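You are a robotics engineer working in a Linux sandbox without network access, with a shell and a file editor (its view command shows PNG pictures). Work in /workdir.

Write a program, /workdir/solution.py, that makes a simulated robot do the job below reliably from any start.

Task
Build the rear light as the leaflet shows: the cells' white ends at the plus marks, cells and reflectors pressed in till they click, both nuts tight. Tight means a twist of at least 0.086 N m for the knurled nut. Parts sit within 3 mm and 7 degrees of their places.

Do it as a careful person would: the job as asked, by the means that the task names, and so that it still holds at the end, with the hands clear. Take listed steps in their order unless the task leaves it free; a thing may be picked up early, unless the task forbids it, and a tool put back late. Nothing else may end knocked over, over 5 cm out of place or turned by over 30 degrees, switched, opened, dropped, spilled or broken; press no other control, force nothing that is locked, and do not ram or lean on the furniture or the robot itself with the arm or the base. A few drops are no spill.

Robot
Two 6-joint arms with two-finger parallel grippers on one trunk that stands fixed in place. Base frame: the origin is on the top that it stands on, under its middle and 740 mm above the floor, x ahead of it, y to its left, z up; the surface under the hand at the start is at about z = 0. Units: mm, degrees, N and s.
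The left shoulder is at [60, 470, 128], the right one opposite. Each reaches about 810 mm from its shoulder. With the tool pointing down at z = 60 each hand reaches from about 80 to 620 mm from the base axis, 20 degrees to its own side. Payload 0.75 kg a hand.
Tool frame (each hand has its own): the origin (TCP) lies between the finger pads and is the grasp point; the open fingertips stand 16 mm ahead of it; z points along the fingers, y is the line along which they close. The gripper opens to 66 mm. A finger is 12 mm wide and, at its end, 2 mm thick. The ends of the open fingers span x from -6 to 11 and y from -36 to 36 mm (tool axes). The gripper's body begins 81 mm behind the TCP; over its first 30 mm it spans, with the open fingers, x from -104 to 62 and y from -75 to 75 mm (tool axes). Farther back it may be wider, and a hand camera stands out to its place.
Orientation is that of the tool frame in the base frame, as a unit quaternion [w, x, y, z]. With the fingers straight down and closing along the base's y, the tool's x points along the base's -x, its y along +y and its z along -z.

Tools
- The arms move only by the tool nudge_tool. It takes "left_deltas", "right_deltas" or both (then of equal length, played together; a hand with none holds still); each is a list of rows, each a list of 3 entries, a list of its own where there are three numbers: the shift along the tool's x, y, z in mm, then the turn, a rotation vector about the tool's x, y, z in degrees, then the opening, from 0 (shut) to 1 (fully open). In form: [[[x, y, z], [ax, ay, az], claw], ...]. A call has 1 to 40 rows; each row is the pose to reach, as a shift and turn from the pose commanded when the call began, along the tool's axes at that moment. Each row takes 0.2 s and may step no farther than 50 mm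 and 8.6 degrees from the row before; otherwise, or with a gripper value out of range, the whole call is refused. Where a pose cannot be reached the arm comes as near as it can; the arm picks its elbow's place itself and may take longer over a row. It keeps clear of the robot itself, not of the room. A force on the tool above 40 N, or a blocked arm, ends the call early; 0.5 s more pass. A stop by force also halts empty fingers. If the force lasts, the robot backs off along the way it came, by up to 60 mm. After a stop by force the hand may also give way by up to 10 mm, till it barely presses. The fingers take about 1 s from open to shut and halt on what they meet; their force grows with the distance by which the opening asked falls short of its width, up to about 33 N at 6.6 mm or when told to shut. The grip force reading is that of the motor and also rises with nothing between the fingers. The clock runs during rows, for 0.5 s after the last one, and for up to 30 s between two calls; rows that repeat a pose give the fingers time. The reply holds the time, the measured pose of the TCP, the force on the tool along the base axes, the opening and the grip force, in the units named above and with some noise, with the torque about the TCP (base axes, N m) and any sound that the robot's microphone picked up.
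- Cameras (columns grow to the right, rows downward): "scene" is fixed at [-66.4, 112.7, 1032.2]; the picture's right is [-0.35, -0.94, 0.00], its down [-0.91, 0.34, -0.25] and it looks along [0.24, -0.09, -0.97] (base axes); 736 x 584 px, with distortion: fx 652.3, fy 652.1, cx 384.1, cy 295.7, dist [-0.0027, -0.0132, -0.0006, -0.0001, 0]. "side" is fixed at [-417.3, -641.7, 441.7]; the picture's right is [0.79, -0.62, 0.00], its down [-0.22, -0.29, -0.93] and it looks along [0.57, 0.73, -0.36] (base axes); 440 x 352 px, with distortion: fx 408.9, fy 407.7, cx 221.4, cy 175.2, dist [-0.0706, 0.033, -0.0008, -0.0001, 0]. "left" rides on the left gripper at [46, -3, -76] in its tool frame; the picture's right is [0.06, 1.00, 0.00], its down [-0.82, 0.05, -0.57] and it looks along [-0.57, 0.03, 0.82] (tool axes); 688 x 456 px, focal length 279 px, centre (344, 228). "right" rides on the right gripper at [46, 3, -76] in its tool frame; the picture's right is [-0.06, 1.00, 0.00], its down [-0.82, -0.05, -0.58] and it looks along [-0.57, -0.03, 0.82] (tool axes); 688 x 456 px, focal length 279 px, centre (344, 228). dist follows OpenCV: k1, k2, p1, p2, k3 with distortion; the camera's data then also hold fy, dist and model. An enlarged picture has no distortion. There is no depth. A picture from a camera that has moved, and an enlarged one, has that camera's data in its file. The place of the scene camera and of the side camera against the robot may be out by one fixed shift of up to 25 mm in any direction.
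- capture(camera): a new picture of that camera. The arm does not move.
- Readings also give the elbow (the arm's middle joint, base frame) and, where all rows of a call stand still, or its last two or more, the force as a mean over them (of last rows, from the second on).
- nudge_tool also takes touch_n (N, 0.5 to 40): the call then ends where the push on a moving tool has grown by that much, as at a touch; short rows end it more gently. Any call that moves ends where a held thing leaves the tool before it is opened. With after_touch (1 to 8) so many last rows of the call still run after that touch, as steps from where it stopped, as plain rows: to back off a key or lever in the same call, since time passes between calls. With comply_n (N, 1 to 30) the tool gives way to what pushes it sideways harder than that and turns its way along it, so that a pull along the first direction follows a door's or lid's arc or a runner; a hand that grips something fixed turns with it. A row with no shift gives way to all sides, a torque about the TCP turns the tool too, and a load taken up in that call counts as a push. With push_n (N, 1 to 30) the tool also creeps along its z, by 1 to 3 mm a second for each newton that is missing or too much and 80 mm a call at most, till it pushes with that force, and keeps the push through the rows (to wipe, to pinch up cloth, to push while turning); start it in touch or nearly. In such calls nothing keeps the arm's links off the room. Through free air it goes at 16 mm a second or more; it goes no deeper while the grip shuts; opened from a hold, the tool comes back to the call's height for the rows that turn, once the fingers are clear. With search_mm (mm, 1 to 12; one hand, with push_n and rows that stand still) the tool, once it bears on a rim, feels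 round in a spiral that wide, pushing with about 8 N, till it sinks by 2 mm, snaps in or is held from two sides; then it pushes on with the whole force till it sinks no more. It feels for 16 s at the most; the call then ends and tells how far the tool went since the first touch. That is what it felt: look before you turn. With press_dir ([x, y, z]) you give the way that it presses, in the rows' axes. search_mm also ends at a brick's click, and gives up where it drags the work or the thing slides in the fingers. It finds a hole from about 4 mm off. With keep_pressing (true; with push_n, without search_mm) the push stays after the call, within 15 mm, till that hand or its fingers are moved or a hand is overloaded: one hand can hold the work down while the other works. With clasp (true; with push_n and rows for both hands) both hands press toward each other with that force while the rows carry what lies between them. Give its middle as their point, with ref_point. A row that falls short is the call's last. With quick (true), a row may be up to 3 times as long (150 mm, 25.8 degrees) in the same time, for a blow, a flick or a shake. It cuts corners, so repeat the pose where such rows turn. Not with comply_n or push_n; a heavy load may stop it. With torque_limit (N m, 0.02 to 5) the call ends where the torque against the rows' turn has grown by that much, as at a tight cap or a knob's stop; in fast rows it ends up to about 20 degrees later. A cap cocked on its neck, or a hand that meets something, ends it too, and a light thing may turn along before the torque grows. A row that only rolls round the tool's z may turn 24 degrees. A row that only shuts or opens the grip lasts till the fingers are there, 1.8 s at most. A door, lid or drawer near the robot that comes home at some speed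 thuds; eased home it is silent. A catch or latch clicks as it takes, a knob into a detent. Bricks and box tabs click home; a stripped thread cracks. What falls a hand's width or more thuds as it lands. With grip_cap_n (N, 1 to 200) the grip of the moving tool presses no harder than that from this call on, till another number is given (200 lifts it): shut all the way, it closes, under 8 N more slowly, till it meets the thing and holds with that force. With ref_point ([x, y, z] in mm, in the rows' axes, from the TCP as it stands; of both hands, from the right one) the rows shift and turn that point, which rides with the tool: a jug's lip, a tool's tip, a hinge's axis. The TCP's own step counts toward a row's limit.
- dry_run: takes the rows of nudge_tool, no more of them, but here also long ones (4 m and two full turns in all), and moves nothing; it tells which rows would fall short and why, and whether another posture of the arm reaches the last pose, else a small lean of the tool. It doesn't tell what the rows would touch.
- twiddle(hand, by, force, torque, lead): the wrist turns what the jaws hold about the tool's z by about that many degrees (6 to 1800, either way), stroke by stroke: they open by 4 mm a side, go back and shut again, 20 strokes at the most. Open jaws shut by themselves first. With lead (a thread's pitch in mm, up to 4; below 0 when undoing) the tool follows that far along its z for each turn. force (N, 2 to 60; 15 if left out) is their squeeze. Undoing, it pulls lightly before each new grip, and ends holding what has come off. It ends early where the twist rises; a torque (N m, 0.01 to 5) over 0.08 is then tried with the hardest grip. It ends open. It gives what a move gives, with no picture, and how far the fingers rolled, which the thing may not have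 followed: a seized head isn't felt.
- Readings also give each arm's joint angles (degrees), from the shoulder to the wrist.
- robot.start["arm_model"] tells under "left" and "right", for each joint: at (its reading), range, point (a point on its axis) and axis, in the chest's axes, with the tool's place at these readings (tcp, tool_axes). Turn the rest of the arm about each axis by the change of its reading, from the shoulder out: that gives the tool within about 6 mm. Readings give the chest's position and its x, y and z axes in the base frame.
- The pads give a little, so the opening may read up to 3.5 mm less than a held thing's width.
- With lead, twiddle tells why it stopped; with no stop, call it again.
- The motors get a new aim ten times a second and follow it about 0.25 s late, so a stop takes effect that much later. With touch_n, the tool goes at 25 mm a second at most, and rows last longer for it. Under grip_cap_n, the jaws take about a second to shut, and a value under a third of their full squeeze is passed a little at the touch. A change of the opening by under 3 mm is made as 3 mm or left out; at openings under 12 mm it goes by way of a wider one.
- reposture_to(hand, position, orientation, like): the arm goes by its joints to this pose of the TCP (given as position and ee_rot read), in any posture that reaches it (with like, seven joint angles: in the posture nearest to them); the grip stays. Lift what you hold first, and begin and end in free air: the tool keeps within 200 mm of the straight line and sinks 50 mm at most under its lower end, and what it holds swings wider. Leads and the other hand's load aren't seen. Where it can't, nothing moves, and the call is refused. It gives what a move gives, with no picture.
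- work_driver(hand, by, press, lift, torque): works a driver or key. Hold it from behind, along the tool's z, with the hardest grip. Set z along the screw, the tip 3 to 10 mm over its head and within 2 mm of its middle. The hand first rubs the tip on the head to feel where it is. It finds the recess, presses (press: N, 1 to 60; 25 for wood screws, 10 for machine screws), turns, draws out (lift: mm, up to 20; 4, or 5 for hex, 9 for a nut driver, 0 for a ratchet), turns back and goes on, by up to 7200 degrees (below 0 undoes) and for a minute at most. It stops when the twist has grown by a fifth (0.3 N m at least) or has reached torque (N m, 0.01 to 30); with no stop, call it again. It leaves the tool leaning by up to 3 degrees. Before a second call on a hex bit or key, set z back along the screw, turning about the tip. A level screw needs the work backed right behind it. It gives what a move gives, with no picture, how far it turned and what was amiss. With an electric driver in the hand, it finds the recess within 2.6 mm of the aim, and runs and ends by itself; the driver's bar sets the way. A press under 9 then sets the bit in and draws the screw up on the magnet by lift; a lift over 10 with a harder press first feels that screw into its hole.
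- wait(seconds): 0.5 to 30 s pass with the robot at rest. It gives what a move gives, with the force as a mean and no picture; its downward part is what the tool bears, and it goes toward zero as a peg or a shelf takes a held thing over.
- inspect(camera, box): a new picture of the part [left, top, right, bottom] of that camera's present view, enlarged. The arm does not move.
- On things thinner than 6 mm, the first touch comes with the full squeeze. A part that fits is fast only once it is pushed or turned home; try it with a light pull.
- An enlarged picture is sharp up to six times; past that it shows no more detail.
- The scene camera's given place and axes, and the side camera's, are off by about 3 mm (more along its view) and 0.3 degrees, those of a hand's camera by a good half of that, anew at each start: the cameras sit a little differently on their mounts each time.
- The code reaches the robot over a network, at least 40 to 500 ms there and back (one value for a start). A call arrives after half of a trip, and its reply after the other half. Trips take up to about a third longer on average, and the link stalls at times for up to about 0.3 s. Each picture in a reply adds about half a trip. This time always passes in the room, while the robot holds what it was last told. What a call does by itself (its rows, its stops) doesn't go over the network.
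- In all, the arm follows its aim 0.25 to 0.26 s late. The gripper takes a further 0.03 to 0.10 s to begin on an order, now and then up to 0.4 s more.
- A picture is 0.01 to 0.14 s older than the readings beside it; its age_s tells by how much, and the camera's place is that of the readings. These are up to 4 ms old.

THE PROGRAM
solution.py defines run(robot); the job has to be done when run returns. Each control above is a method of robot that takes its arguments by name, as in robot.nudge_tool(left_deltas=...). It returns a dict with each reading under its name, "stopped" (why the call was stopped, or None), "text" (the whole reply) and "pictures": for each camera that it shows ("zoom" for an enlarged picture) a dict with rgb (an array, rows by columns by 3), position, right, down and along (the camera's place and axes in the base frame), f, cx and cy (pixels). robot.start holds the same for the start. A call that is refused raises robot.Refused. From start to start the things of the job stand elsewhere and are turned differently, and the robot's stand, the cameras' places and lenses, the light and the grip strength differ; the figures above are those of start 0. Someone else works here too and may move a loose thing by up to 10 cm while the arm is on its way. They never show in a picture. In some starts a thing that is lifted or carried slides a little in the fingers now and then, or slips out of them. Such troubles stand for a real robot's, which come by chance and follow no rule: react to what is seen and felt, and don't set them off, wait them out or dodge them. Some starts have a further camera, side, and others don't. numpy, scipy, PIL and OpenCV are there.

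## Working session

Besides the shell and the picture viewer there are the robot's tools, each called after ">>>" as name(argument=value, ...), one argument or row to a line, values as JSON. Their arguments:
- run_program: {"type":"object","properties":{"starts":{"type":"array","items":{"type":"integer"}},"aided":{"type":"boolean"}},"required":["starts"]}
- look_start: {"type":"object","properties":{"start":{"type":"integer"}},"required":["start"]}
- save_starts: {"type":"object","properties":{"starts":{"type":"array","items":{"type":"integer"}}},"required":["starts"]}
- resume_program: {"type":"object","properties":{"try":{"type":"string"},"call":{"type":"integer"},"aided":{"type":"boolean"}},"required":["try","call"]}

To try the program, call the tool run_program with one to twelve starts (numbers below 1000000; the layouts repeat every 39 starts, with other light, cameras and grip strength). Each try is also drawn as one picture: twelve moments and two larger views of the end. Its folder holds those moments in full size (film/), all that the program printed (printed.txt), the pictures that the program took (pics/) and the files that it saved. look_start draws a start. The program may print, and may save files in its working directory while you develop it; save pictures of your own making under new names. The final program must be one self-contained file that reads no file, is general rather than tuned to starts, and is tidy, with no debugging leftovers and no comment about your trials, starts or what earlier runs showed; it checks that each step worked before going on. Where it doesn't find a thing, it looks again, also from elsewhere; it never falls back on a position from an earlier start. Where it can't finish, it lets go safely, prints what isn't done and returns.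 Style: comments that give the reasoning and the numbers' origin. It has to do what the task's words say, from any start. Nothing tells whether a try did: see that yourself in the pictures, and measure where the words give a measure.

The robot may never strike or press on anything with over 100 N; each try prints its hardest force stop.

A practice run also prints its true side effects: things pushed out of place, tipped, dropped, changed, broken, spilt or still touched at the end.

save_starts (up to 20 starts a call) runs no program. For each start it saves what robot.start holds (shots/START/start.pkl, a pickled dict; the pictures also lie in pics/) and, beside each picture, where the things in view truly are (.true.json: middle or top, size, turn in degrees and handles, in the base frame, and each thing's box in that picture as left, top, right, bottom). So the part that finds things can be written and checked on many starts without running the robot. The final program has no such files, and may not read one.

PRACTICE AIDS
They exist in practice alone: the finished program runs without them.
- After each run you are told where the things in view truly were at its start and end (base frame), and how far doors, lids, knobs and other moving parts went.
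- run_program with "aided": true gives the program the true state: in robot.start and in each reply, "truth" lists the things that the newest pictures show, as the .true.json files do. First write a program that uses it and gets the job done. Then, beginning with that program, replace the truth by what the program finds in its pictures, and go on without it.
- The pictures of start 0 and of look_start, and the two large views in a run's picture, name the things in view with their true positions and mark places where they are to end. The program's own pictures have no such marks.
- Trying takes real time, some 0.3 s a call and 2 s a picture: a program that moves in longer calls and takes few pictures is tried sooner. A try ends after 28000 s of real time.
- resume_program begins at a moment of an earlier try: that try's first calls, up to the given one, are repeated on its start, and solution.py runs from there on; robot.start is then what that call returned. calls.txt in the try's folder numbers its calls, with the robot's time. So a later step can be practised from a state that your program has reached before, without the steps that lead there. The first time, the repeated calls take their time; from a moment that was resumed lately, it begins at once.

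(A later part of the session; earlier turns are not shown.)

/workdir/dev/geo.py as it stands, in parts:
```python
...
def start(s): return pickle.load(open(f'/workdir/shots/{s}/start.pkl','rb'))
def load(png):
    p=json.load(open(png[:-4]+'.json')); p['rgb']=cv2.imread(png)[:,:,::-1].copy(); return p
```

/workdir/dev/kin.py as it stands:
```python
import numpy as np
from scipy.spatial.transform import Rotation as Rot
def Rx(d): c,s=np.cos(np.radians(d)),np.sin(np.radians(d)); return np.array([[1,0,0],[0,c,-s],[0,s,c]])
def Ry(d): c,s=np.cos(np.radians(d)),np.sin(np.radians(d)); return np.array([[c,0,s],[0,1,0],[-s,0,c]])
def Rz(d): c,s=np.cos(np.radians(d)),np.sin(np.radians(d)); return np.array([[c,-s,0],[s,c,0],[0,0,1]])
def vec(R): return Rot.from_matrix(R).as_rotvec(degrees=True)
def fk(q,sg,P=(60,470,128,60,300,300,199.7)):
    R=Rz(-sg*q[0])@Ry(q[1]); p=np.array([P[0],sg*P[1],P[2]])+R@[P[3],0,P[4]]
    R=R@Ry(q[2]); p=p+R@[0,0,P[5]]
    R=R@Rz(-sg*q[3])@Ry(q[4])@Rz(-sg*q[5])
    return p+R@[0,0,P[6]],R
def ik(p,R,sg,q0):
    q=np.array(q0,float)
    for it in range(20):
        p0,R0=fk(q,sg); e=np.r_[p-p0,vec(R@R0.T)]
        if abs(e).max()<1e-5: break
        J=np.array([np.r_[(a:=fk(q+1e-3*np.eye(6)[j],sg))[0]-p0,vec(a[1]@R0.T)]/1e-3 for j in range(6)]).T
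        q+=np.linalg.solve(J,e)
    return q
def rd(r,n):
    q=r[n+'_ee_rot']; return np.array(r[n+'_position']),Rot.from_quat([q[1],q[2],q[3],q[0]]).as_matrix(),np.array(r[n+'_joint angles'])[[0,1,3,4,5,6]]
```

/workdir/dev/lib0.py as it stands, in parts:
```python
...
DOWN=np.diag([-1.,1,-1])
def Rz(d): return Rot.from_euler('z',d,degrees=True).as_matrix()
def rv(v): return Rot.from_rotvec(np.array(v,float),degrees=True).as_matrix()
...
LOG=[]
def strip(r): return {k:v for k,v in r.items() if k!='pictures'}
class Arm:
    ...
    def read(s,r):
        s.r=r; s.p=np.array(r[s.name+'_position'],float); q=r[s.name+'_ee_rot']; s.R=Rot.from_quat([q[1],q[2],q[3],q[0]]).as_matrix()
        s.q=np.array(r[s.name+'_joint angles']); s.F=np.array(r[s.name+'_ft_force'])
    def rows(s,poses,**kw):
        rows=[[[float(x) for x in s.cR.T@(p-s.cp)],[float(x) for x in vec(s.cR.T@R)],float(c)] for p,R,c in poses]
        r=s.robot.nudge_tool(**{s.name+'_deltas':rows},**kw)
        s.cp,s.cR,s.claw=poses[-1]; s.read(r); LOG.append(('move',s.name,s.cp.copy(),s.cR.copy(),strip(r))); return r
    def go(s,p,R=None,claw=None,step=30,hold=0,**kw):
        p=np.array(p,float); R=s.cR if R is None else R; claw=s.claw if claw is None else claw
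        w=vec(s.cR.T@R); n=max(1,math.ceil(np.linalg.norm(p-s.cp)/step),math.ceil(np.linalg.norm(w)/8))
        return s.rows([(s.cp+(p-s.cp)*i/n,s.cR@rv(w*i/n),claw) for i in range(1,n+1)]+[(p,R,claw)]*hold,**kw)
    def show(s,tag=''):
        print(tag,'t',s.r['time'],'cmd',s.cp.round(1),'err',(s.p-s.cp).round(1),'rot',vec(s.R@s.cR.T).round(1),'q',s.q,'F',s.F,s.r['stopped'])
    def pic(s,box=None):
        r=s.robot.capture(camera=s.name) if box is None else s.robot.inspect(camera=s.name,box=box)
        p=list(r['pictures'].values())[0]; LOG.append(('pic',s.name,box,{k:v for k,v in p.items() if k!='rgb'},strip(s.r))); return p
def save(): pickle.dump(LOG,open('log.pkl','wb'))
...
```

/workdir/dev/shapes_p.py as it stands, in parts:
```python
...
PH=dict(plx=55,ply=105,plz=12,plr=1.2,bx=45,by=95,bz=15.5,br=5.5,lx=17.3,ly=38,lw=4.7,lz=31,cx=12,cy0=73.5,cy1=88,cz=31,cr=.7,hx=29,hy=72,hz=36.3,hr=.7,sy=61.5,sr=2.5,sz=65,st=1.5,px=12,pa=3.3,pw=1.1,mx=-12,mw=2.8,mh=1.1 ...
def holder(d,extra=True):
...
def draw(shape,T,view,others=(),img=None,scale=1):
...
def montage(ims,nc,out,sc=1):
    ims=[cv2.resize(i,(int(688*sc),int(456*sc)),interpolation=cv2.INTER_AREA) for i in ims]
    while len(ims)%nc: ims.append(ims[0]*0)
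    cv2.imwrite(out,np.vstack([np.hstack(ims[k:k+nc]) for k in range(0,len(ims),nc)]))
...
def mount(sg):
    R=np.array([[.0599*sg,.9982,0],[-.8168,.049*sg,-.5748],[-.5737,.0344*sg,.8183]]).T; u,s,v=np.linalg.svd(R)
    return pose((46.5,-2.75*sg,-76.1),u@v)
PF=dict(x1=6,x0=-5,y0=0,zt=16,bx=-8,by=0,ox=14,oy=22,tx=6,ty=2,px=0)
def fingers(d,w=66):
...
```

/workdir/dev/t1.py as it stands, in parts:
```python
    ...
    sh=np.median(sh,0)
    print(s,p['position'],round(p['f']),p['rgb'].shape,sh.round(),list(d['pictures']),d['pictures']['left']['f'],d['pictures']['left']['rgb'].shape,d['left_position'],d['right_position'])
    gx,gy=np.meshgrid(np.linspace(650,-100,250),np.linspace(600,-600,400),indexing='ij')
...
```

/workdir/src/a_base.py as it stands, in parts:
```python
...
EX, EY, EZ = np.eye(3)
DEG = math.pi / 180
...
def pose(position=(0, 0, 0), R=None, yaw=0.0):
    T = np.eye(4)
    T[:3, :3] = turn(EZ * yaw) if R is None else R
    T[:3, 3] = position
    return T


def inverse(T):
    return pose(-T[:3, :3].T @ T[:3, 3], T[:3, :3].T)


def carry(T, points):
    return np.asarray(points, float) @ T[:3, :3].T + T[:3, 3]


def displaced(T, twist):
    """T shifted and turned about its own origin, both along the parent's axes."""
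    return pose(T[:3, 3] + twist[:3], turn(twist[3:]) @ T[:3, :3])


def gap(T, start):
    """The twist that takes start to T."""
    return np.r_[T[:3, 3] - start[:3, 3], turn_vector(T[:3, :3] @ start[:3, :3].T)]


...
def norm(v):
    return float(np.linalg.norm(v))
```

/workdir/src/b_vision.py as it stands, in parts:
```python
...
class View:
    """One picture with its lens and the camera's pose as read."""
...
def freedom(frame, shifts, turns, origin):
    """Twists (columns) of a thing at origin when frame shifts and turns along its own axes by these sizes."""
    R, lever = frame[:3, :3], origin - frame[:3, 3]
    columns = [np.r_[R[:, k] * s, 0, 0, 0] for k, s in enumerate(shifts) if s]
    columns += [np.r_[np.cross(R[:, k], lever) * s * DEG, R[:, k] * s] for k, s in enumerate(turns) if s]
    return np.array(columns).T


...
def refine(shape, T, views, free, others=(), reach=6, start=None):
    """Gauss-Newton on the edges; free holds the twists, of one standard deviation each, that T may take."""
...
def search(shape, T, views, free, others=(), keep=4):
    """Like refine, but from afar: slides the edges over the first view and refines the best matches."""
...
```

View /workdir/dev/a.png

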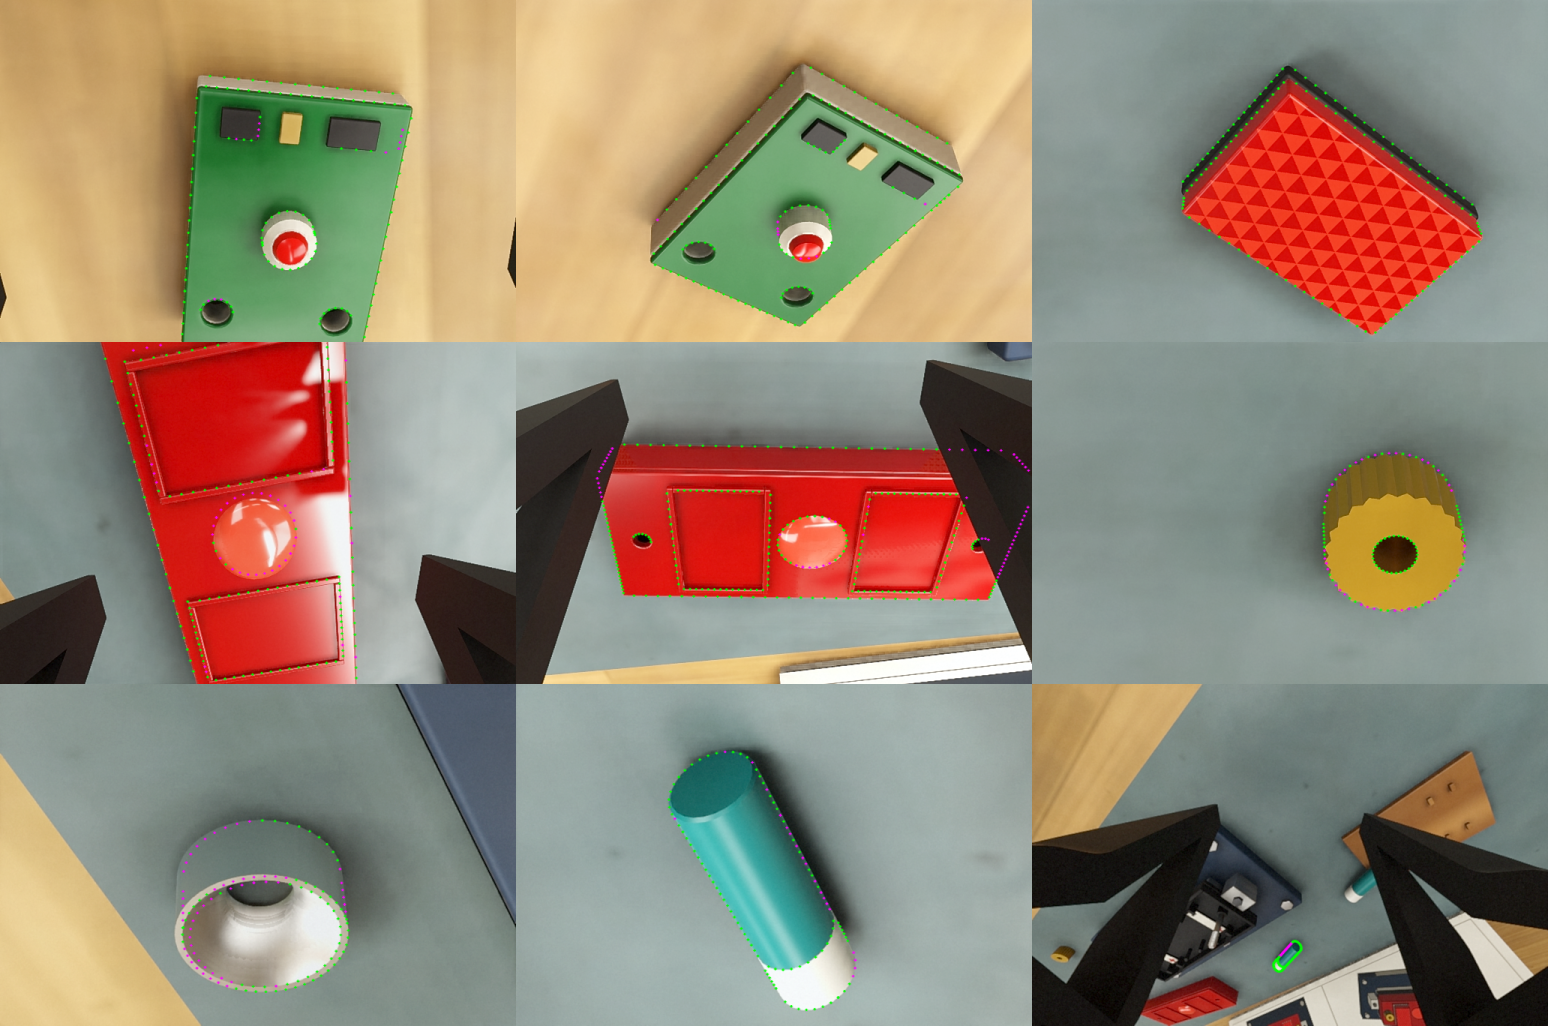

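```bash
cd /workdir; (cat dev/lib0.py; sed -n '/^def Rx/,/^def rd/p' dev/kin.py | sed '$d') > solution.py; cat >> solution.py <<'E'
def sync(A,p,R):
    sg=1 if A.name=='left' else -1
    q=ik(np.array(p,float),R,sg,A.q[[0,1,3,4,5,6]]); x,y,z,w=Rot.from_matrix(R).as_quat()
    t=A.r['time']
    r=A.robot.reposture_to(hand=A.name,position=[float(v) for v in p],orientation=[float(v) for v in (w,x,y,z)],like=[float(v) for v in np.insert(q,2,0)])
    A.cp=np.array(p,float);A.cR=R;A.read(r);LOG.append(('move',A.name,A.cp.copy(),A.cR.copy(),strip(r))); print('sync',r['time']-t,r['text'].split('\n')[0], [k for k in r if k[:4] not in('left','righ')]); A.show()
def run(robot):
    rng=np.random.default_rng(int(robot.start['left_position'][0]*10))
    H=np.array([265,-35,0.])
    for name,sg in(('left',1),('right',-1)):
        A=Arm(robot,name); sh=np.array([60,470*sg])
        sync(A,[280,300*sg,200],DOWN)
        n=0; last=None
        while n<26:
            p=H+[rng.uniform(-130,90),sg*rng.uniform(-80,260),rng.uniform(105,210)]
            if np.linalg.norm(p[:2]-sh)>585: continue
            d=H-p; yaw=np.degrees(np.arctan2(d[1],d[0]))+rng.uniform(-30,30) if np.linalg.norm(d[:2])>50 else rng.uniform(-90,90)
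            R=rv(rng.normal(0,3,3))@Rz(yaw)@DOWN
            q=ik(p,R,sg,[60,20,70,0,90,60]); q[5]=(q[5]+180)%360-180
            if abs(q[5])>160 or q[4]>122: continue
            if p[0]<190 and abs(p[1])<170: continue
            qc=ik(A.cp,A.cR,sg,A.q[[0,1,3,4,5,6]])
            m=int(max(2,np.ceil(abs(q-qc).max()/6),np.ceil(np.linalg.norm(p-A.cp)/25),np.ceil(abs(q[5]-qc[5]-q[0]+qc[0])/7)))
            for k0 in range(0,m,40): A.rows([fk(qc+(q-qc)*i/m,sg)+(1,) for i in range(k0+1,min(m,k0+40)+1)])
            A.pic(); n+=1
            if n%3==0:
                A.rows([fk(q+rng.normal(0,1.5,6)*[.7,.6,.6,1,1,1],sg)+(1,)]*2); A.pic()
        sync(A,[270,60*sg,130],DOWN); q=ik(A.cp,A.cR,sg,A.q[[0,1,3,4,5,6]]); v=np.ones(6); d=np.zeros(6)
        for i in range(90):
            v=np.where(abs(d)>2.6,-np.sign(d),v*np.where(rng.random(6)<.08,-1,1)); d+=v*rng.uniform(.1,.7,6)*(rng.random(6)<(1 if i<45 else .4))
            A.rows([fk(q+d,sg)+(1,)])
            if i%6==5: A.pic()
        A.go([250,400*sg,200],DOWN)
    save()
E
```

```text
(no output)
```

>>> run_program(
  starts=[5,12,29],
)

```text
start 5: the program ran to its end; ended at 343 s after 352 calls; force stops 0; side effects: none; picture: runs/007_start5/film.png
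truly, at the start (base frame, mm): diode board middle [61.0, -161.0, 7.0], turned -14.0 degrees; mirror cup middle [172.0, -18.0, 5.0], turned 110.0 degrees; light cover middle [371.0, -207.0, 11.0], turned -99.0 degrees; battery cell middle [334.0, 123.0, 12.0], turned -155.0 degrees; prism reflector middle [149.0, -309.0, 5.0], turned -176.0 degrees; knurled nut middle [77.0, -25.0, 6.0], turned 160.0 degrees; battery cell middle [381.0, -15.0, 7.0], turned -160.0 degrees; prism reflector middle [290.0, -336.0, 5.0], turned 132.0 degrees; knurled nut middle [196.0, -211.0, 6.0], turned -30.0 degrees; carrier clip box middle [660.0, 450.0, 55.0], turned -88.0 degrees; lens wipe box middle [660.0, 325.0, 38.0], turned -94.0 degrees
truly, at the end (base frame, mm): diode board middle [61.0, -161.0, 7.0], turned -14.0 degrees; mirror cup middle [172.0, -18.0, 5.0], turned 110.0 degrees; light cover middle [371.0, -207.0, 11.0], turned -99.0 degrees; battery cell middle [334.0, 123.0, 12.0], turned -155.0 degrees; prism reflector middle [149.0, -309.0, 5.0], turned -176.0 degrees; knurled nut middle [77.0, -25.0, 6.0], turned 160.0 degrees; battery cell middle [381.0, -15.0, 7.0], turned -160.0 degrees; prism reflector middle [290.0, -336.0, 5.0], turned 132.0 degrees; knurled nut middle [196.0, -211.0, 6.0], turned -30.0 degrees; carrier clip box middle [660.0, 450.0, 55.0], turned -88.0 degrees; lens wipe box middle [660.0, 325.0, 38.0], turned -94.0 degrees
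sync 1.5 time: 1.5 ['stopped', 'text', 'time', 'chest position', 'chest axes', 'pictures']
 t 1.5 cmd [280. 300. 200.] err [ 1.2  0.2 -5.3] rot [ 0.9  1.1 -0.1] q [ 37.5 -13.8   0.  111.3   0.   83.9  37.4] F [ 7.9 -5.5  3.3] None
sync 1.4000000000000057 time: 87.0 ['stopped', 'text', 'time', 'chest position', 'chest axes', 'pictures']
 t 87.0 cmd [270.  60. 130.] err [  0.2   1.5 -15.4] rot [ 1.9  0.8 -0.5] q [62.9 23.5  0.  79.  -0.2 79.7 62.5] F [  7.2 -15.    0.1] None
sync 163.8 time: 163.8 ['stopped', 'text', 'time', 'chest position', 'chest axes', 'pictures']
 t 163.8 cmd [ 280. -300.  200.] err [-0.2 -1.4 -0.4] rot [-0.2  0.1  0. ] q [ 3.760e+01 -1.500e+01  0.000e+00  1.115e+02 -1.000e-01  8.370e+01
  3.760e+01] F [1.3 1.  4.7] None
sync 1.7999999999999545 time: 268.9 ['stopped', 'text', 'time', 'chest position', 'chest axes', 'pictures']
 t 268.9 cmd [270. -60. 130.] err [-0.1 -3.7 -7.3] rot [-1.   0.5  0.2] q [62.7 22.1  0.  79.8 -0.1 79.4 62.5] F [ -6.6 -12.8  -2.4] None

start 12: the program ran to its end; ended at 328 s after 353 calls; force stops 0; side effects: none; picture: runs/007_start12/film.png
truly, at the start (base frame, mm): diode board middle [259.0, -195.0, 7.0], turned 114.0 degrees; mirror cup middle [177.0, 207.0, 5.0], turned -32.0 degrees; light cover middle [194.0, -330.0, 11.0], turned 122.0 degrees; battery cell middle [387.0, 94.0, 7.0], turned -94.0 degrees; prism reflector middle [331.0, -208.0, 5.0], turned -60.0 degrees; knurled nut middle [374.0, -59.0, 6.0], turned -133.0 degrees; battery cell middle [438.0, -74.0, 7.0], turned -52.0 degrees; prism reflector middle [380.0, -294.0, 5.0], turned -160.0 degrees; knurled nut middle [414.0, -199.0, 6.0], turned -86.0 degrees
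truly, at the end (base frame, mm): diode board middle [259.0, -195.0, 7.0], turned 114.0 degrees; mirror cup middle [177.0, 207.0, 5.0], turned -32.0 degrees; light cover middle [194.0, -330.0, 11.0], turned 122.0 degrees; battery cell middle [387.0, 94.0, 7.0], turned -94.0 degrees; prism reflector middle [331.0, -208.0, 5.0], turned -60.0 degrees; knurled nut middle [374.0, -59.0, 6.0], turned -133.0 degrees; battery cell middle [438.0, -74.0, 7.0], turned -52.0 degrees; prism reflector middle [380.0, -294.0, 5.0], turned -160.0 degrees; knurled nut middle [414.0, -199.0, 6.0], turned -86.0 degrees
sync 1.5 time: 1.5 ['stopped', 'text', 'time', 'chest position', 'chest axes', 'pictures']
 t 1.5 cmd [280. 300. 200.] err [ 0.   1.1 -0.3] rot [ 0.3  0.3 -0.1] q [ 37.5 -14.8   0.  111.3   0.   84.   37.4] F [ 1.3 -1.4  4.3] None
sync 1.7999999999999972 time: 73.6 ['stopped', 'text', 'time', 'chest position', 'chest axes', 'pictures']
 t 73.6 cmd [270.  60. 130.] err [-0.9  3.6 -6.4] rot [0.9 0.5 0. ] q [62.8 21.9  0.  79.9  0.  79.3 62.7] F [-4.8 10.8 -2.3] None
sync 148.2 time: 148.2 ['stopped', 'text', 'time', 'chest position', 'chest axes', 'pictures']
 t 148.2 cmd [ 280. -300.  200.] err [-0.6 -1.  -0.9] rot [-0.3  0.2  0. ] q [ 3.770e+01 -1.490e+01  0.000e+00  1.115e+02 -1.000e-01  8.390e+01
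  3.770e+01] F [ 0.8 -0.6  4.7] None
sync 1.799999999999983 time: 254.7 ['stopped', 'text', 'time', 'chest position', 'chest axes', 'pictures']
 t 254.7 cmd [270. -60. 130.] err [-0.7 -3.4 -6.4] rot [-1.   0.5 -0.1] q [62.8 22.   0.  79.7  0.  79.5 62.8] F [ -5.3 -10.1  -2.1] None

start 29: the program ran to its end; ended at 510 s after 352 calls; force stops 0; side effects: none; picture: runs/007_start29/film.png
truly, at the start (base frame, mm): diode board middle [122.0, 79.0, 7.0], turned 151.0 degrees; mirror cup middle [337.0, 59.0, 5.0], turned 173.0 degrees; light cover middle [363.0, -202.0, 11.0], turned -93.0 degrees; battery cell middle [246.0, 292.0, 7.0], turned 83.0 degrees; prism reflector middle [294.0, -357.0, 5.0], turned 29.0 degrees; knurled nut middle [143.0, -61.0, 6.0], turned -79.0 degrees; battery cell middle [392.0, 97.0, 7.0], turned -96.0 degrees; prism reflector middle [223.0, -461.0, 5.0], turned 92.0 degrees; knurled nut middle [266.0, -272.0, 6.0], turned 37.0 degrees; carrier clip box middle [660.0, 450.0, 55.0], turned -88.0 degrees; lens wipe box middle [660.0, 325.0, 38.0], turned -94.0 degrees
truly, at the end (base frame, mm): diode board middle [122.0, 79.0, 7.0], turned 151.0 degrees; mirror cup middle [337.0, 59.0, 5.0], turned 173.0 degrees; light cover middle [363.0, -202.0, 11.0], turned -93.0 degrees; battery cell middle [246.0, 292.0, 7.0], turned 83.0 degrees; prism reflector middle [294.0, -357.0, 5.0], turned 29.0 degrees; knurled nut middle [143.0, -61.0, 6.0], turned -79.0 degrees; battery cell middle [392.0, 97.0, 7.0], turned -96.0 degrees; prism reflector middle [223.0, -461.0, 5.0], turned 92.0 degrees; knurled nut middle [266.0, -272.0, 6.0], turned 37.0 degrees; carrier clip box middle [660.0, 450.0, 55.0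], turned -88.0 degrees; lens wipe box middle [660.0, 325.0, 38.0], turned -94.0 degrees
sync 1.7 time: 1.7 ['stopped', 'text', 'time', 'chest position', 'chest axes', 'pictures']
 t 1.7 cmd [280. 300. 200.] err [ 1.2  0.9 -4.7] rot [0.7 1.  0. ] q [ 3.740e+01 -1.400e+01  0.000e+00  1.114e+02  1.000e-01  8.380e+01
  3.730e+01] F [ 6.7 -4.1  4.3] None
sync 2.9000000000000057 time: 143.1 ['stopped', 'text', 'time', 'chest position', 'chest axes', 'pictures']
 t 143.1 cmd [270.  60. 130.] err [-2.   2.6 -6.7] rot [0.9 0.3 0. ] q [63.  21.9  0.  79.9  0.  79.2 62.9] F [-5.6 10.5 -2.4] None
sync 264.5 time: 264.5 ['stopped', 'text', 'time', 'chest position', 'chest axes', 'pictures']
 t 264.5 cmd [ 280. -300.  200.] err [ 1.2 -0.3 -4.2] rot [-0.8  1.   0. ] q [ 37.5 -13.9   0.  111.2   0.   84.   37.4] F [7.1 6.2 4.1] None
sync 2.5 time: 389.4 ['stopped', 'text', 'time', 'chest position', 'chest axes', 'pictures']
 t 389.4 cmd [270. -60. 130.] err [-1.9 -3.8 -7.7] rot [-1.1  0.5  0.2] q [62.9 22.   0.  79.9 -0.1 79.4 62.6] F [ -5.9 -12.2  -2.8] None
```

```bash
cd /workdir/dev; cat >> shapes_p.py <<'E'
PH.update(plr=1.2,bx=44,by=94,bz=16.2,br=5.75,lx=17.08,lw=4.65,lz=30.7,cx=11.6,cy0=72.6,cy1=87.7,cz=31.2,cr=.4,hz=36.1,hr=.5,sy=61,sz=64.7,px=13.3,pa=3.3,pw=1.14,mx=-13.1,mw=2.73,mh=.85)
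PF.update(x1=8.5,x0=-1.2,y0=0.05,zt=16.2,bx=-15.7,by=3.9,ox=15.3,oy=18.4,tx=8.5,ty=1.65)
def finger_outlines(w,M):
    out=[]
    for s in(1,-1):
        P=np.array([(10,-1,18),(10,3,18),(17,19,-20),(17,90,-20),(-60,90,-20),(-75,6,-45),(-17,2.6,-25),(-2.2,-1,16.2)])
        out.append(carry(inverse(M),(P+[0,w/2,0])*[1,s,1]))
    return out
E
cat > cal1.py <<'E'
from shapes_p import *; import geo,pickle,glob,time,kin,sys
np.set_printoptions(linewidth=200,suppress=True,precision=2)
HS=holder(PH); FS=fingers(PF); ims=[]
for run in ('007_start5','007_start12','007_start29'):
    L=[e for e in pickle.load(open(f'../runs/{run}/log.pkl','rb'))]; fs=sorted(glob.glob(f'../runs/{run}/pics/*.png'))[4:]
    pics=[e for e in L if e[0]=='pic']; assert len(pics)==len(fs)
    out=[]; M={}
    for n,sg in(('left',1),('right',-1)):
        g=[]
        for e,f in [x for x in zip(pics,fs) if x[0][1]==n][:10]:
            T0=inverse(mount(sg)); r=search(FS,T0,[View(geo.load(f))],freedom(np.eye(4),(1.5,1.5,2),(.15,.15,.15),T0[:3,3])); g.append(gap(inverse(r.pose),mount(sg)))
        M[n]=displaced(mount(sg),np.median(g,0)); print(n,np.median(g,0),np.std(g,0))
    for e,f in zip(pics,fs):
        n=e[1]; sg=1 if n=='left' else -1
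        v=View(geo.load(f),finger_outlines(66,M[n])); tool=v.pose@inverse(mount(sg)); cam=tool@M[n]
        T=inverse(cam)@pose((265,-35,0)); free=freedom(inverse(M[n]),(8,8,6),(3,3,3),T[:3,3])
        r=search(HS,T,[v],free); r=refine(HS,r.pose,[v],free*3)
        true=pose((265,-35,0))@inverse(r.pose)@inverse(M[n])
        out.append(dict(n=n,read=tool,true=true,share=r.share,count=r.count,r=e[4],cov=r.covariance,cam=r.pose,f=f,M=M[n]))
        if run=='007_start5' and len(out)%4==0 and len(out)%50<36: print(n,tool[:3,3],gap(true,tool),round(r.share,2),r.count)
        if run=='007_start12' and len(out)%11==0: ims.append(draw(HS,r.pose,v))
    print(np.sort([o['share'] for o in out])[:12])
    pickle.dump(out,open(f'cal_{run}.pkl','wb'))
montage(ims,3,'a.png',.7)
E
python3 cal1.py
```

```text
left [-1.13 -0.15  2.69  0.    0.03 -0.04] [0.01 0.02 0.03 0.01 0.01 0.01]
right [-0.24 -1.32  2.55 -0.02  0.06  0.14] [0.02 0.01 0.09 0.01 0.01 0.01]
left [345.72 198.95 144.7 ] [ 6.06  6.67 -3.36  0.1   1.8   0.7 ] 0.84 239
left [306.31  52.33 195.5 ] [ 6.82  8.69 -3.67  0.67  1.7   0.54] 0.8 291
left [288.24  56.1  159.55] [ 6.77  8.85 -4.33  0.57  1.57  0.84] 0.86 332
left [270.65 -10.33 129.65] [ 6.6   8.78 -3.2   1.    0.97  0.66] 0.95 390
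left [313.15  69.81 166.16] [ 6.09  8.59 -3.65  0.51  1.42  0.73] 0.82 280
left [323.63  92.18 158.67] [ 6.    8.17 -4.54  0.44  1.64  0.8 ] 0.8 247
left [344.37  28.07 125.26] [ 5.53  8.46 -2.86  1.02  1.22  0.69] 0.91 234
left [326.71  51.84 164.52] [ 6.24  8.7  -3.25  0.59  1.52  0.6 ] 0.84 285
right [ 212.88 -236.84  197.39] [ 4.64 -0.57 -3.68  0.36  3.57 -3.8 ] 0.85 287
right [ 264.75 -149.45  196.47] [ 5.25 -1.42 -2.57  0.28  3.49 -3.66] 0.87 360
right [ 335.72 -280.39  181.52] [ 4.22  3.16 -2.31  1.55  3.61 -3.77] 0.88 261
right [333.88 -87.57 187.59] [ 6.41 -1.95 -1.85  0.39  3.79 -3.38] 0.86 318
right [ 322.8  -186.33  197.66] [ 4.99 -0.4  -3.05  0.9   3.79 -3.67] 0.86 266
right [251.29   5.05 182.57] [ 9.38 -2.45 -0.5  -0.74  3.3  -2.89] 0.93 401
right [ 202.34 -218.91  197.98] [ 5.34 -0.51 -2.61  0.14  3.97 -3.64] 0.83 285
right [213.04  19.98 114.42] [ 9.76 -2.72 -0.13 -1.21  3.59 -3.65] 0.91 293
right [243.57 -69.97  94.78] [ 7.6  -1.69 -0.21 -0.65  3.14 -4.12] 0.96 311
[0.8  0.8  0.81 0.81 0.82 0.82 0.82 0.82 0.82 0.83 0.83 0.83]
left [-0.67 -1.41 -3.4   0.07  0.02 -0.13] [0.02 0.02 0.05 0.01 0.01 0.02]
right [ 1.29  0.38  1.67 -0.08  0.08  0.13] [0.02 0.02 0.09 0.02 0.01 0.02]
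[0.15 0.15 0.16 0.16 0.17 0.17 0.17 0.17 0.18 0.18 0.19 0.19]
left [ 0.6   1.28  0.29 -0.09  0.05  0.05] [0.03 0.03 0.03 0.01 0.01 0.02]
right [ 0.14  0.7   0.91  0.06  0.02 -0.11] [0.01 0.01 0.04 0.01 0.01 0.01]
[0.65 0.76 0.77 0.79 0.79 0.8  0.8  0.81 0.81 0.81 0.82 0.82]
```

View /workdir/dev/a.png

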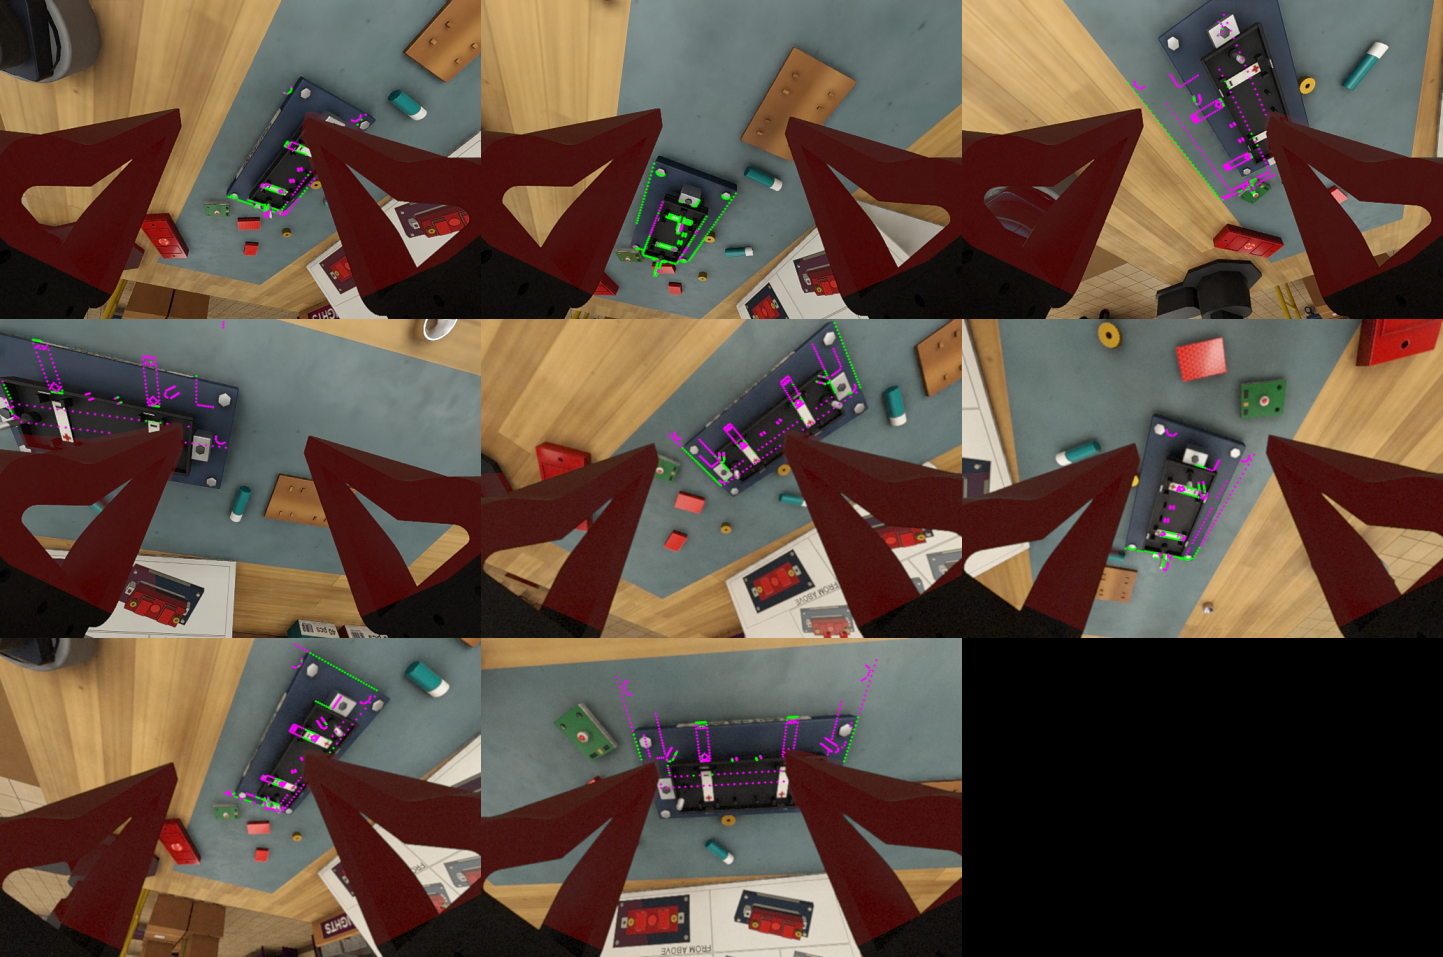

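```bash
cd /workdir/dev; sed -i "s/pose((265,-35,0))/pose((315 if run=='007_start12' else 265,-35,0))/g; s/if run=='007_start5' and/if 0 and/" cal1.py; python3 cal1.py | grep -v -E "left|right"; cat > cal2.py <<'E'
from shapes_p import *; import pickle,kin
np.set_printoptions(linewidth=220,suppress=True,precision=2)
def chain(q,sg):
    R=kin.Rz(-sg*q[0]); p=np.array([60,sg*470,128.]); ax=[-sg*EZ,R[:,1]]; pt=[p,p]
    R=R@kin.Ry(q[1]); p=p+R@[60,0,300]; ax.append(R[:,1]); pt.append(p)
    R=R@kin.Ry(q[2]); p=p+R@[0,0,300]; ax.append(-sg*R[:,2]); pt.append(p)
    R=R@kin.Rz(-sg*q[3]); ax.append(R[:,1]); pt.append(p)
    R=R@kin.Ry(q[4]); ax.append(-sg*R[:,2]); pt.append(p); R=R@kin.Rz(-sg*q[5])
    t=p+R@[0,0,199.7]
    J=np.array([np.r_[np.cross(a,t-c)*DEG,a] for a,c in zip(ax,pt)]).T
    return pose(t,R),J,np.array(ax),np.array(pt)
def grav(q,sg):
    T,J,ax,pt=chain(q,sg); cs=[((pt[1]+pt[2])/2,.8),((pt[2]+pt[3])/2,.6),(pt[3]+T[:3,2]*70,.8)]
    g=np.zeros(6)
    for j in range(6):
        for k,(c,m) in enumerate(cs):
            if j<=(1,3,5)[k]: g[j]+=np.cross(c-pt[j],-EZ*m*9.81e-3)@ax[j]
    return g
if __name__=='__main__':
  for run in ('007_start5','007_start12','007_start29'):
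    out=pickle.load(open(f'cal_{run}.pkl','rb'))
    for n,sg in(('left',1),('right',-1)):
        O=[o for o in out if o['n']==n and o['share']>.7]
        rows=[];es=[];W=[];Q=[]
        for o in O:
            q=kin.ik(o['read'][:3,3],o['read'][:3,:3],sg,np.array(o['r'][n+'_joint angles'])[[0,1,3,4,5,6]]); T,J,ax,pt=chain(q,sg); g=grav(q,sg)
            Hf=freedom(pose((265,-35,0)),(1,1,1),(0,0,1),T[:3,3]); Tf=freedom(T,(1,1,1),(1,1,0),T[:3,3])
            rows.append(np.c_[J,J[:,1]*g[1],J[:,2]*g[2],J[:,4]*g[4],J[:,3]*g[3],Hf,Tf]); es.append(gap(o['true'],o['read'])); Q.append(q)
        A=np.array(rows);e=np.array(es); w=np.array([1,1,1,4,4,4.])
        for name,pr in (('off',[3]*6+[1e-4]*4+[3,3,.5,.1]+[1e-4]*5),('off+g',[3]*6+[1]*4+[3,3,.5,.1]+[1e-4]*5),('all',[3]*6+[1]*4+[3,3,.5,.1]+[1,1,1,.3,.3])):
            pr=np.array(pr); B=(A*w[None,:,None]).reshape(-1,A.shape[2]); x=np.linalg.solve(B.T@B/.25+np.diag(1/pr**2),B.T@(e*w).ravel()/.25); r=e-A@x
            print(run,n,name,x,'res',r.std(0))
        if run=='007_start5' and n=='left':
            for q,rr,a in zip(Q[::2],r[::2],A[::2]): print(q.round(),rr,np.linalg.solve(a[:,:6],rr))
E
python3 cal2.py
```

```text
[0.8  0.8  0.81 0.81 0.82 0.82 0.82 0.82 0.82 0.83 0.83 0.83]
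[0.74 0.76 0.77 0.78 0.8  0.81 0.81 0.81 0.82 0.82 0.82 0.82]
[0.65 0.76 0.77 0.79 0.79 0.8  0.8  0.81 0.81 0.81 0.82 0.82]
007_start5 left off [-0.39  0.4  -0.24  0.78  1.18  0.31 -0.    0.    0.   -0.    7.16  5.61 -1.31 -0.09 -0.   -0.    0.   -0.   -0.  ] res [0.4  0.44 0.86 0.18 0.25 0.07]
007_start5 left off+g [-0.4   0.51 -0.54  0.78  1.17  0.3  -0.01  0.09  0.67 -0.29  7.02  5.71 -1.08 -0.09 -0.   -0.    0.    0.   -0.  ] res [0.39 0.41 0.85 0.18 0.25 0.07]
007_start5 left all [-0.4   0.67 -0.52  0.77  1.33  0.31 -0.03  0.05  0.64 -0.39  7.1   5.58 -0.71 -0.09 -0.01 -0.01  0.33  0.   -0.26] res [0.4  0.42 0.85 0.14 0.16 0.07]
[ 61.  -8. 121.   1.  61.  15.] [-0.88  0.73  0.99  0.16 -0.25  0.17] [ 0.29 -0.26  0.07 -0.4   0.21  0.62]
[ 41.  14.  88.   5.  84. -49.] [-0.03 -1.19 -2.66 -0.35  0.23 -0.05] [-0.07  0.22  0.22  0.41 -0.48 -0.24]
[  58.   39.   48.    3.   89. -131.] [-0.07  0.13  0.11 -0.01 -0.08  0.15] [ 0.02 -0.11  0.17 -0.07 -0.12  0.16]
[ 60.  28.  58.  -2.  95. -64.] [ 0.46  0.06 -0.24 -0.01  0.12  0.07] [-0.09  0.09 -0.1   0.11  0.06 -0.01]
[64.  4. 94. -0. 84.  3.] [-0.38  0.37 -0.1  -0.05 -0.12  0.02] [ 0.07 -0.15  0.21 -0.08 -0.16  0.1 ]
[ 63.  22.  72.  -5.  86. -56.] [-0.01  0.05 -1.25 -0.2   0.15  0.04] [-0.1  -0.07  0.34  0.22 -0.38 -0.04]
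[61. 37. 45.  5. 97. 76.] [ 0.09  0.05  0.14  0.04  0.03 -0.17] [-0.02  0.08 -0.17  0.02  0.15 -0.17]
[68. 39. 48. -2. 96.  3.] [-0.29 -0.21  0.47  0.21 -0.18  0.02] [ 0.13  0.18 -0.4  -0.24  0.36  0.12]
[ 55.  35.  62.   5.  90. -46.] [-0.22 -0.12  0.54  0.19 -0.1  -0.04] [ 0.1   0.06 -0.21 -0.18  0.24  0.1 ]
[ 57.  25.  66.  -1.  90. -36.] [-0.12  0.18 -0.17 -0.06  0.1   0.08] [-0.05 -0.04  0.1   0.12 -0.05  0.03]
[ 73. -11. 126.  -3.  70.  30.] [-1.51  0.12  0.39  0.23 -0.47  0.24] [ 0.65 -0.07  0.01 -0.47  0.2   1.09]
[ 58.  19.  77.  -3.  82. -47.] [ 0.06  0.21 -1.38 -0.23  0.09  0.06] [-0.11 -0.1   0.41  0.2  -0.46 -0.04]
[ 45.  12.  91.  -1.  78. -33.] [-0.56  1.43  3.82  0.36 -0.32  0.1 ] [ 0.15 -0.41 -0.17 -0.48  0.61  0.35]
[  61.   39.   51.   -1.   92. -108.] [-0.03 -0.32  0.42  0.13 -0.09  0.06] [ 0.07  0.15 -0.35 -0.14  0.27  0.13]
[ 56.  37.  54.   5.  95. -76.] [-0.11  0.03  0.41  0.12 -0.1  -0.06] [ 0.06  0.02 -0.12 -0.15  0.14  0.02]
[ 60.  29.  57.   0.  94. -49.] [ 0.01  0.39 -0.07  0.    0.   -0.  ] [-0.02 -0.09  0.16 -0.   -0.07 -0.02]
[70. 29. 70. -0. 88.  3.] [ 0.17 -0.12 -0.21  0.09 -0.01 -0.04] [ 0.    0.1  -0.13 -0.04  0.1  -0.03]
[61. 24. 82.  3. 81. 65.] [ 0.27 -0.24  0.68  0.05  0.07 -0.04] [-0.03  0.08 -0.26  0.03  0.26 -0.06]
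[64. 24. 77. -2. 77. 64.] [ 0.5  -0.12  0.29 -0.05  0.12 -0.01] [-0.1   0.06 -0.15  0.14  0.1  -0.14]
[60. 24. 80. -3. 80. 65.] [-0.02 -0.33  0.36  0.05 -0.14 -0.05] [ 0.08  0.02 -0.09 -0.14  0.05  0.07]
[63. 21. 80.  2. 82. 61.] [ 0.24  0.03 -0.23 -0.01  0.1  -0.02] [-0.07  0.05 -0.03  0.09  0.02 -0.11]
[64. 21. 77.  2. 81. 62.] [ 0.14  0.21 -0.01 -0.13  0.02 -0.05] [-0.06 -0.1   0.17  0.08 -0.17 -0.13]
[62. 21. 78.  2. 81. 64.] [ 0.21 -0.17 -0.1  -0.13  0.11 -0.08] [-0.08  0.01  0.    0.16 -0.07 -0.18]
[61. 20. 79. -1. 81. 64.] [ 0.32 -0.13  0.46 -0.02  0.1  -0.06] [-0.07  0.06 -0.18  0.1   0.15 -0.15]
[62. 23. 78. -2. 81. 65.] [ 0.39 -0.03 -0.07 -0.14  0.03 -0.04] [-0.08 -0.04  0.07  0.09 -0.15 -0.13]
007_start5 right off [-1.1  -0.48  0.69  3.15  1.68  2.31  0.    0.    0.    0.   13.26  4.83 -1.71  0.09 -0.    0.    0.   -0.   -0.  ] res [0.34 0.38 0.52 0.17 0.13 0.06]
007_start5 right off+g [-1.09 -0.5  -0.77  3.15  1.61  2.33 -0.    0.49 -0.31  0.63 13.41  4.87 -1.43  0.09  0.    0.    0.    0.   -0.  ] res [0.34 0.35 0.5  0.17 0.12 0.06]
007_start5 right all [-0.99 -0.4  -0.36  3.16  1.77  2.43 -0.01  0.32 -0.26  0.44 14.18  4.43 -0.48  0.1  -0.06  0.38  1.33  0.01 -0.17] res [0.3  0.27 0.48 0.12 0.09 0.06]
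007_start12 left off [-0.65 -0.13  0.2   2.07 -2.48  2.12  0.    0.   -0.    0.   -2.17  7.47 -1.85 -0.01 -0.   -0.    0.   -0.   -0.  ] res [0.69 0.37 0.66 0.13 0.16 0.1 ]
007_start12 left off+g [-0.65 -0.17 -0.75  2.07 -2.48  2.12  0.    0.31 -0.48  1.13 -2.14  7.4  -1.88 -0.01 -0.   -0.    0.   -0.   -0.  ] res [0.65 0.36 0.65 0.13 0.16 0.09]
007_start12 left all [-0.57 -0.33 -0.69  2.09 -2.29  2.21  0.01  0.26 -0.49  0.71 -1.5   7.85 -1.14 -0.02 -0.65 -0.06  1.96 -0.04 -0.01] res [0.5  0.33 0.65 0.12 0.16 0.09]
007_start12 right off [-0.61 -0.47  0.44  2.49  1.3   1.4   0.    0.   -0.    0.   12.49  3.86 -1.87  0.09  0.    0.    0.   -0.   -0.  ] res [1.06 0.69 1.37 0.29 0.5  0.14]
007_start12 right off+g [-0.58 -0.66 -1.66  2.49  1.2   1.45  0.01  0.75 -0.56  0.07 13.06  4.35 -1.71  0.09  0.    0.    0.   -0.   -0.  ] res [1.05 0.71 1.35 0.27 0.5  0.14]
007_start12 right all [-0.55 -0.53 -1.21  2.42  1.42  1.48 -0.    0.56 -1.47 -0.27 13.2   4.54 -1.67  0.09  0.17  0.12  0.24 -0.23 -0.23] res [1.07 0.72 1.34 0.23 0.44 0.14]
007_start29 left off [-0.67 -0.33  0.09  3.1  -1.75 -0.52 -0.    0.    0.   -0.    1.31  9.3  -2.5  -0.05  0.    0.    0.   -0.   -0.  ] res [0.51 0.42 1.05 0.27 0.29 0.08]
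007_start29 left off+g [-0.68 -0.01 -2.06  3.1  -1.85 -0.53 -0.04  0.69 -0.25 -0.96  1.13  9.58 -1.82 -0.05  0.   -0.    0.   -0.   -0.  ] res [0.56 0.37 0.97 0.29 0.28 0.09]
007_start29 left all [-0.76  0.24 -1.89  3.14 -1.6  -0.63 -0.06  0.56 -0.35 -0.4   0.73  9.35 -0.8  -0.04  0.17 -0.02  1.36 -0.05 -0.3 ] res [0.55 0.32 0.96 0.19 0.25 0.09]
007_start29 right off [ 1.49 -0.16  0.78 -4.81  0.49 -2.33  0.    0.   -0.    0.   10.77 10.07 -1.32  0.05 -0.    0.    0.    0.   -0.  ] res [0.28 0.28 0.51 0.25 0.11 0.06]
007_start29 right off+g [ 1.52 -0.49  0.08 -4.81  0.48 -2.3   0.04  0.27 -0.58  0.06 11.3  10.57 -1.55  0.06 -0.    0.    0.    0.   -0.  ] res [0.29 0.32 0.54 0.22 0.12 0.06]
007_start29 right all [ 1.54 -0.23  0.06 -4.73  0.8  -2.29  0.01  0.17 -0.16  0.21 11.57  9.94 -0.61  0.06 -0.13  0.21  1.84  0.1  -0.23] res [0.22 0.23 0.51 0.13 0.08 0.07]
```

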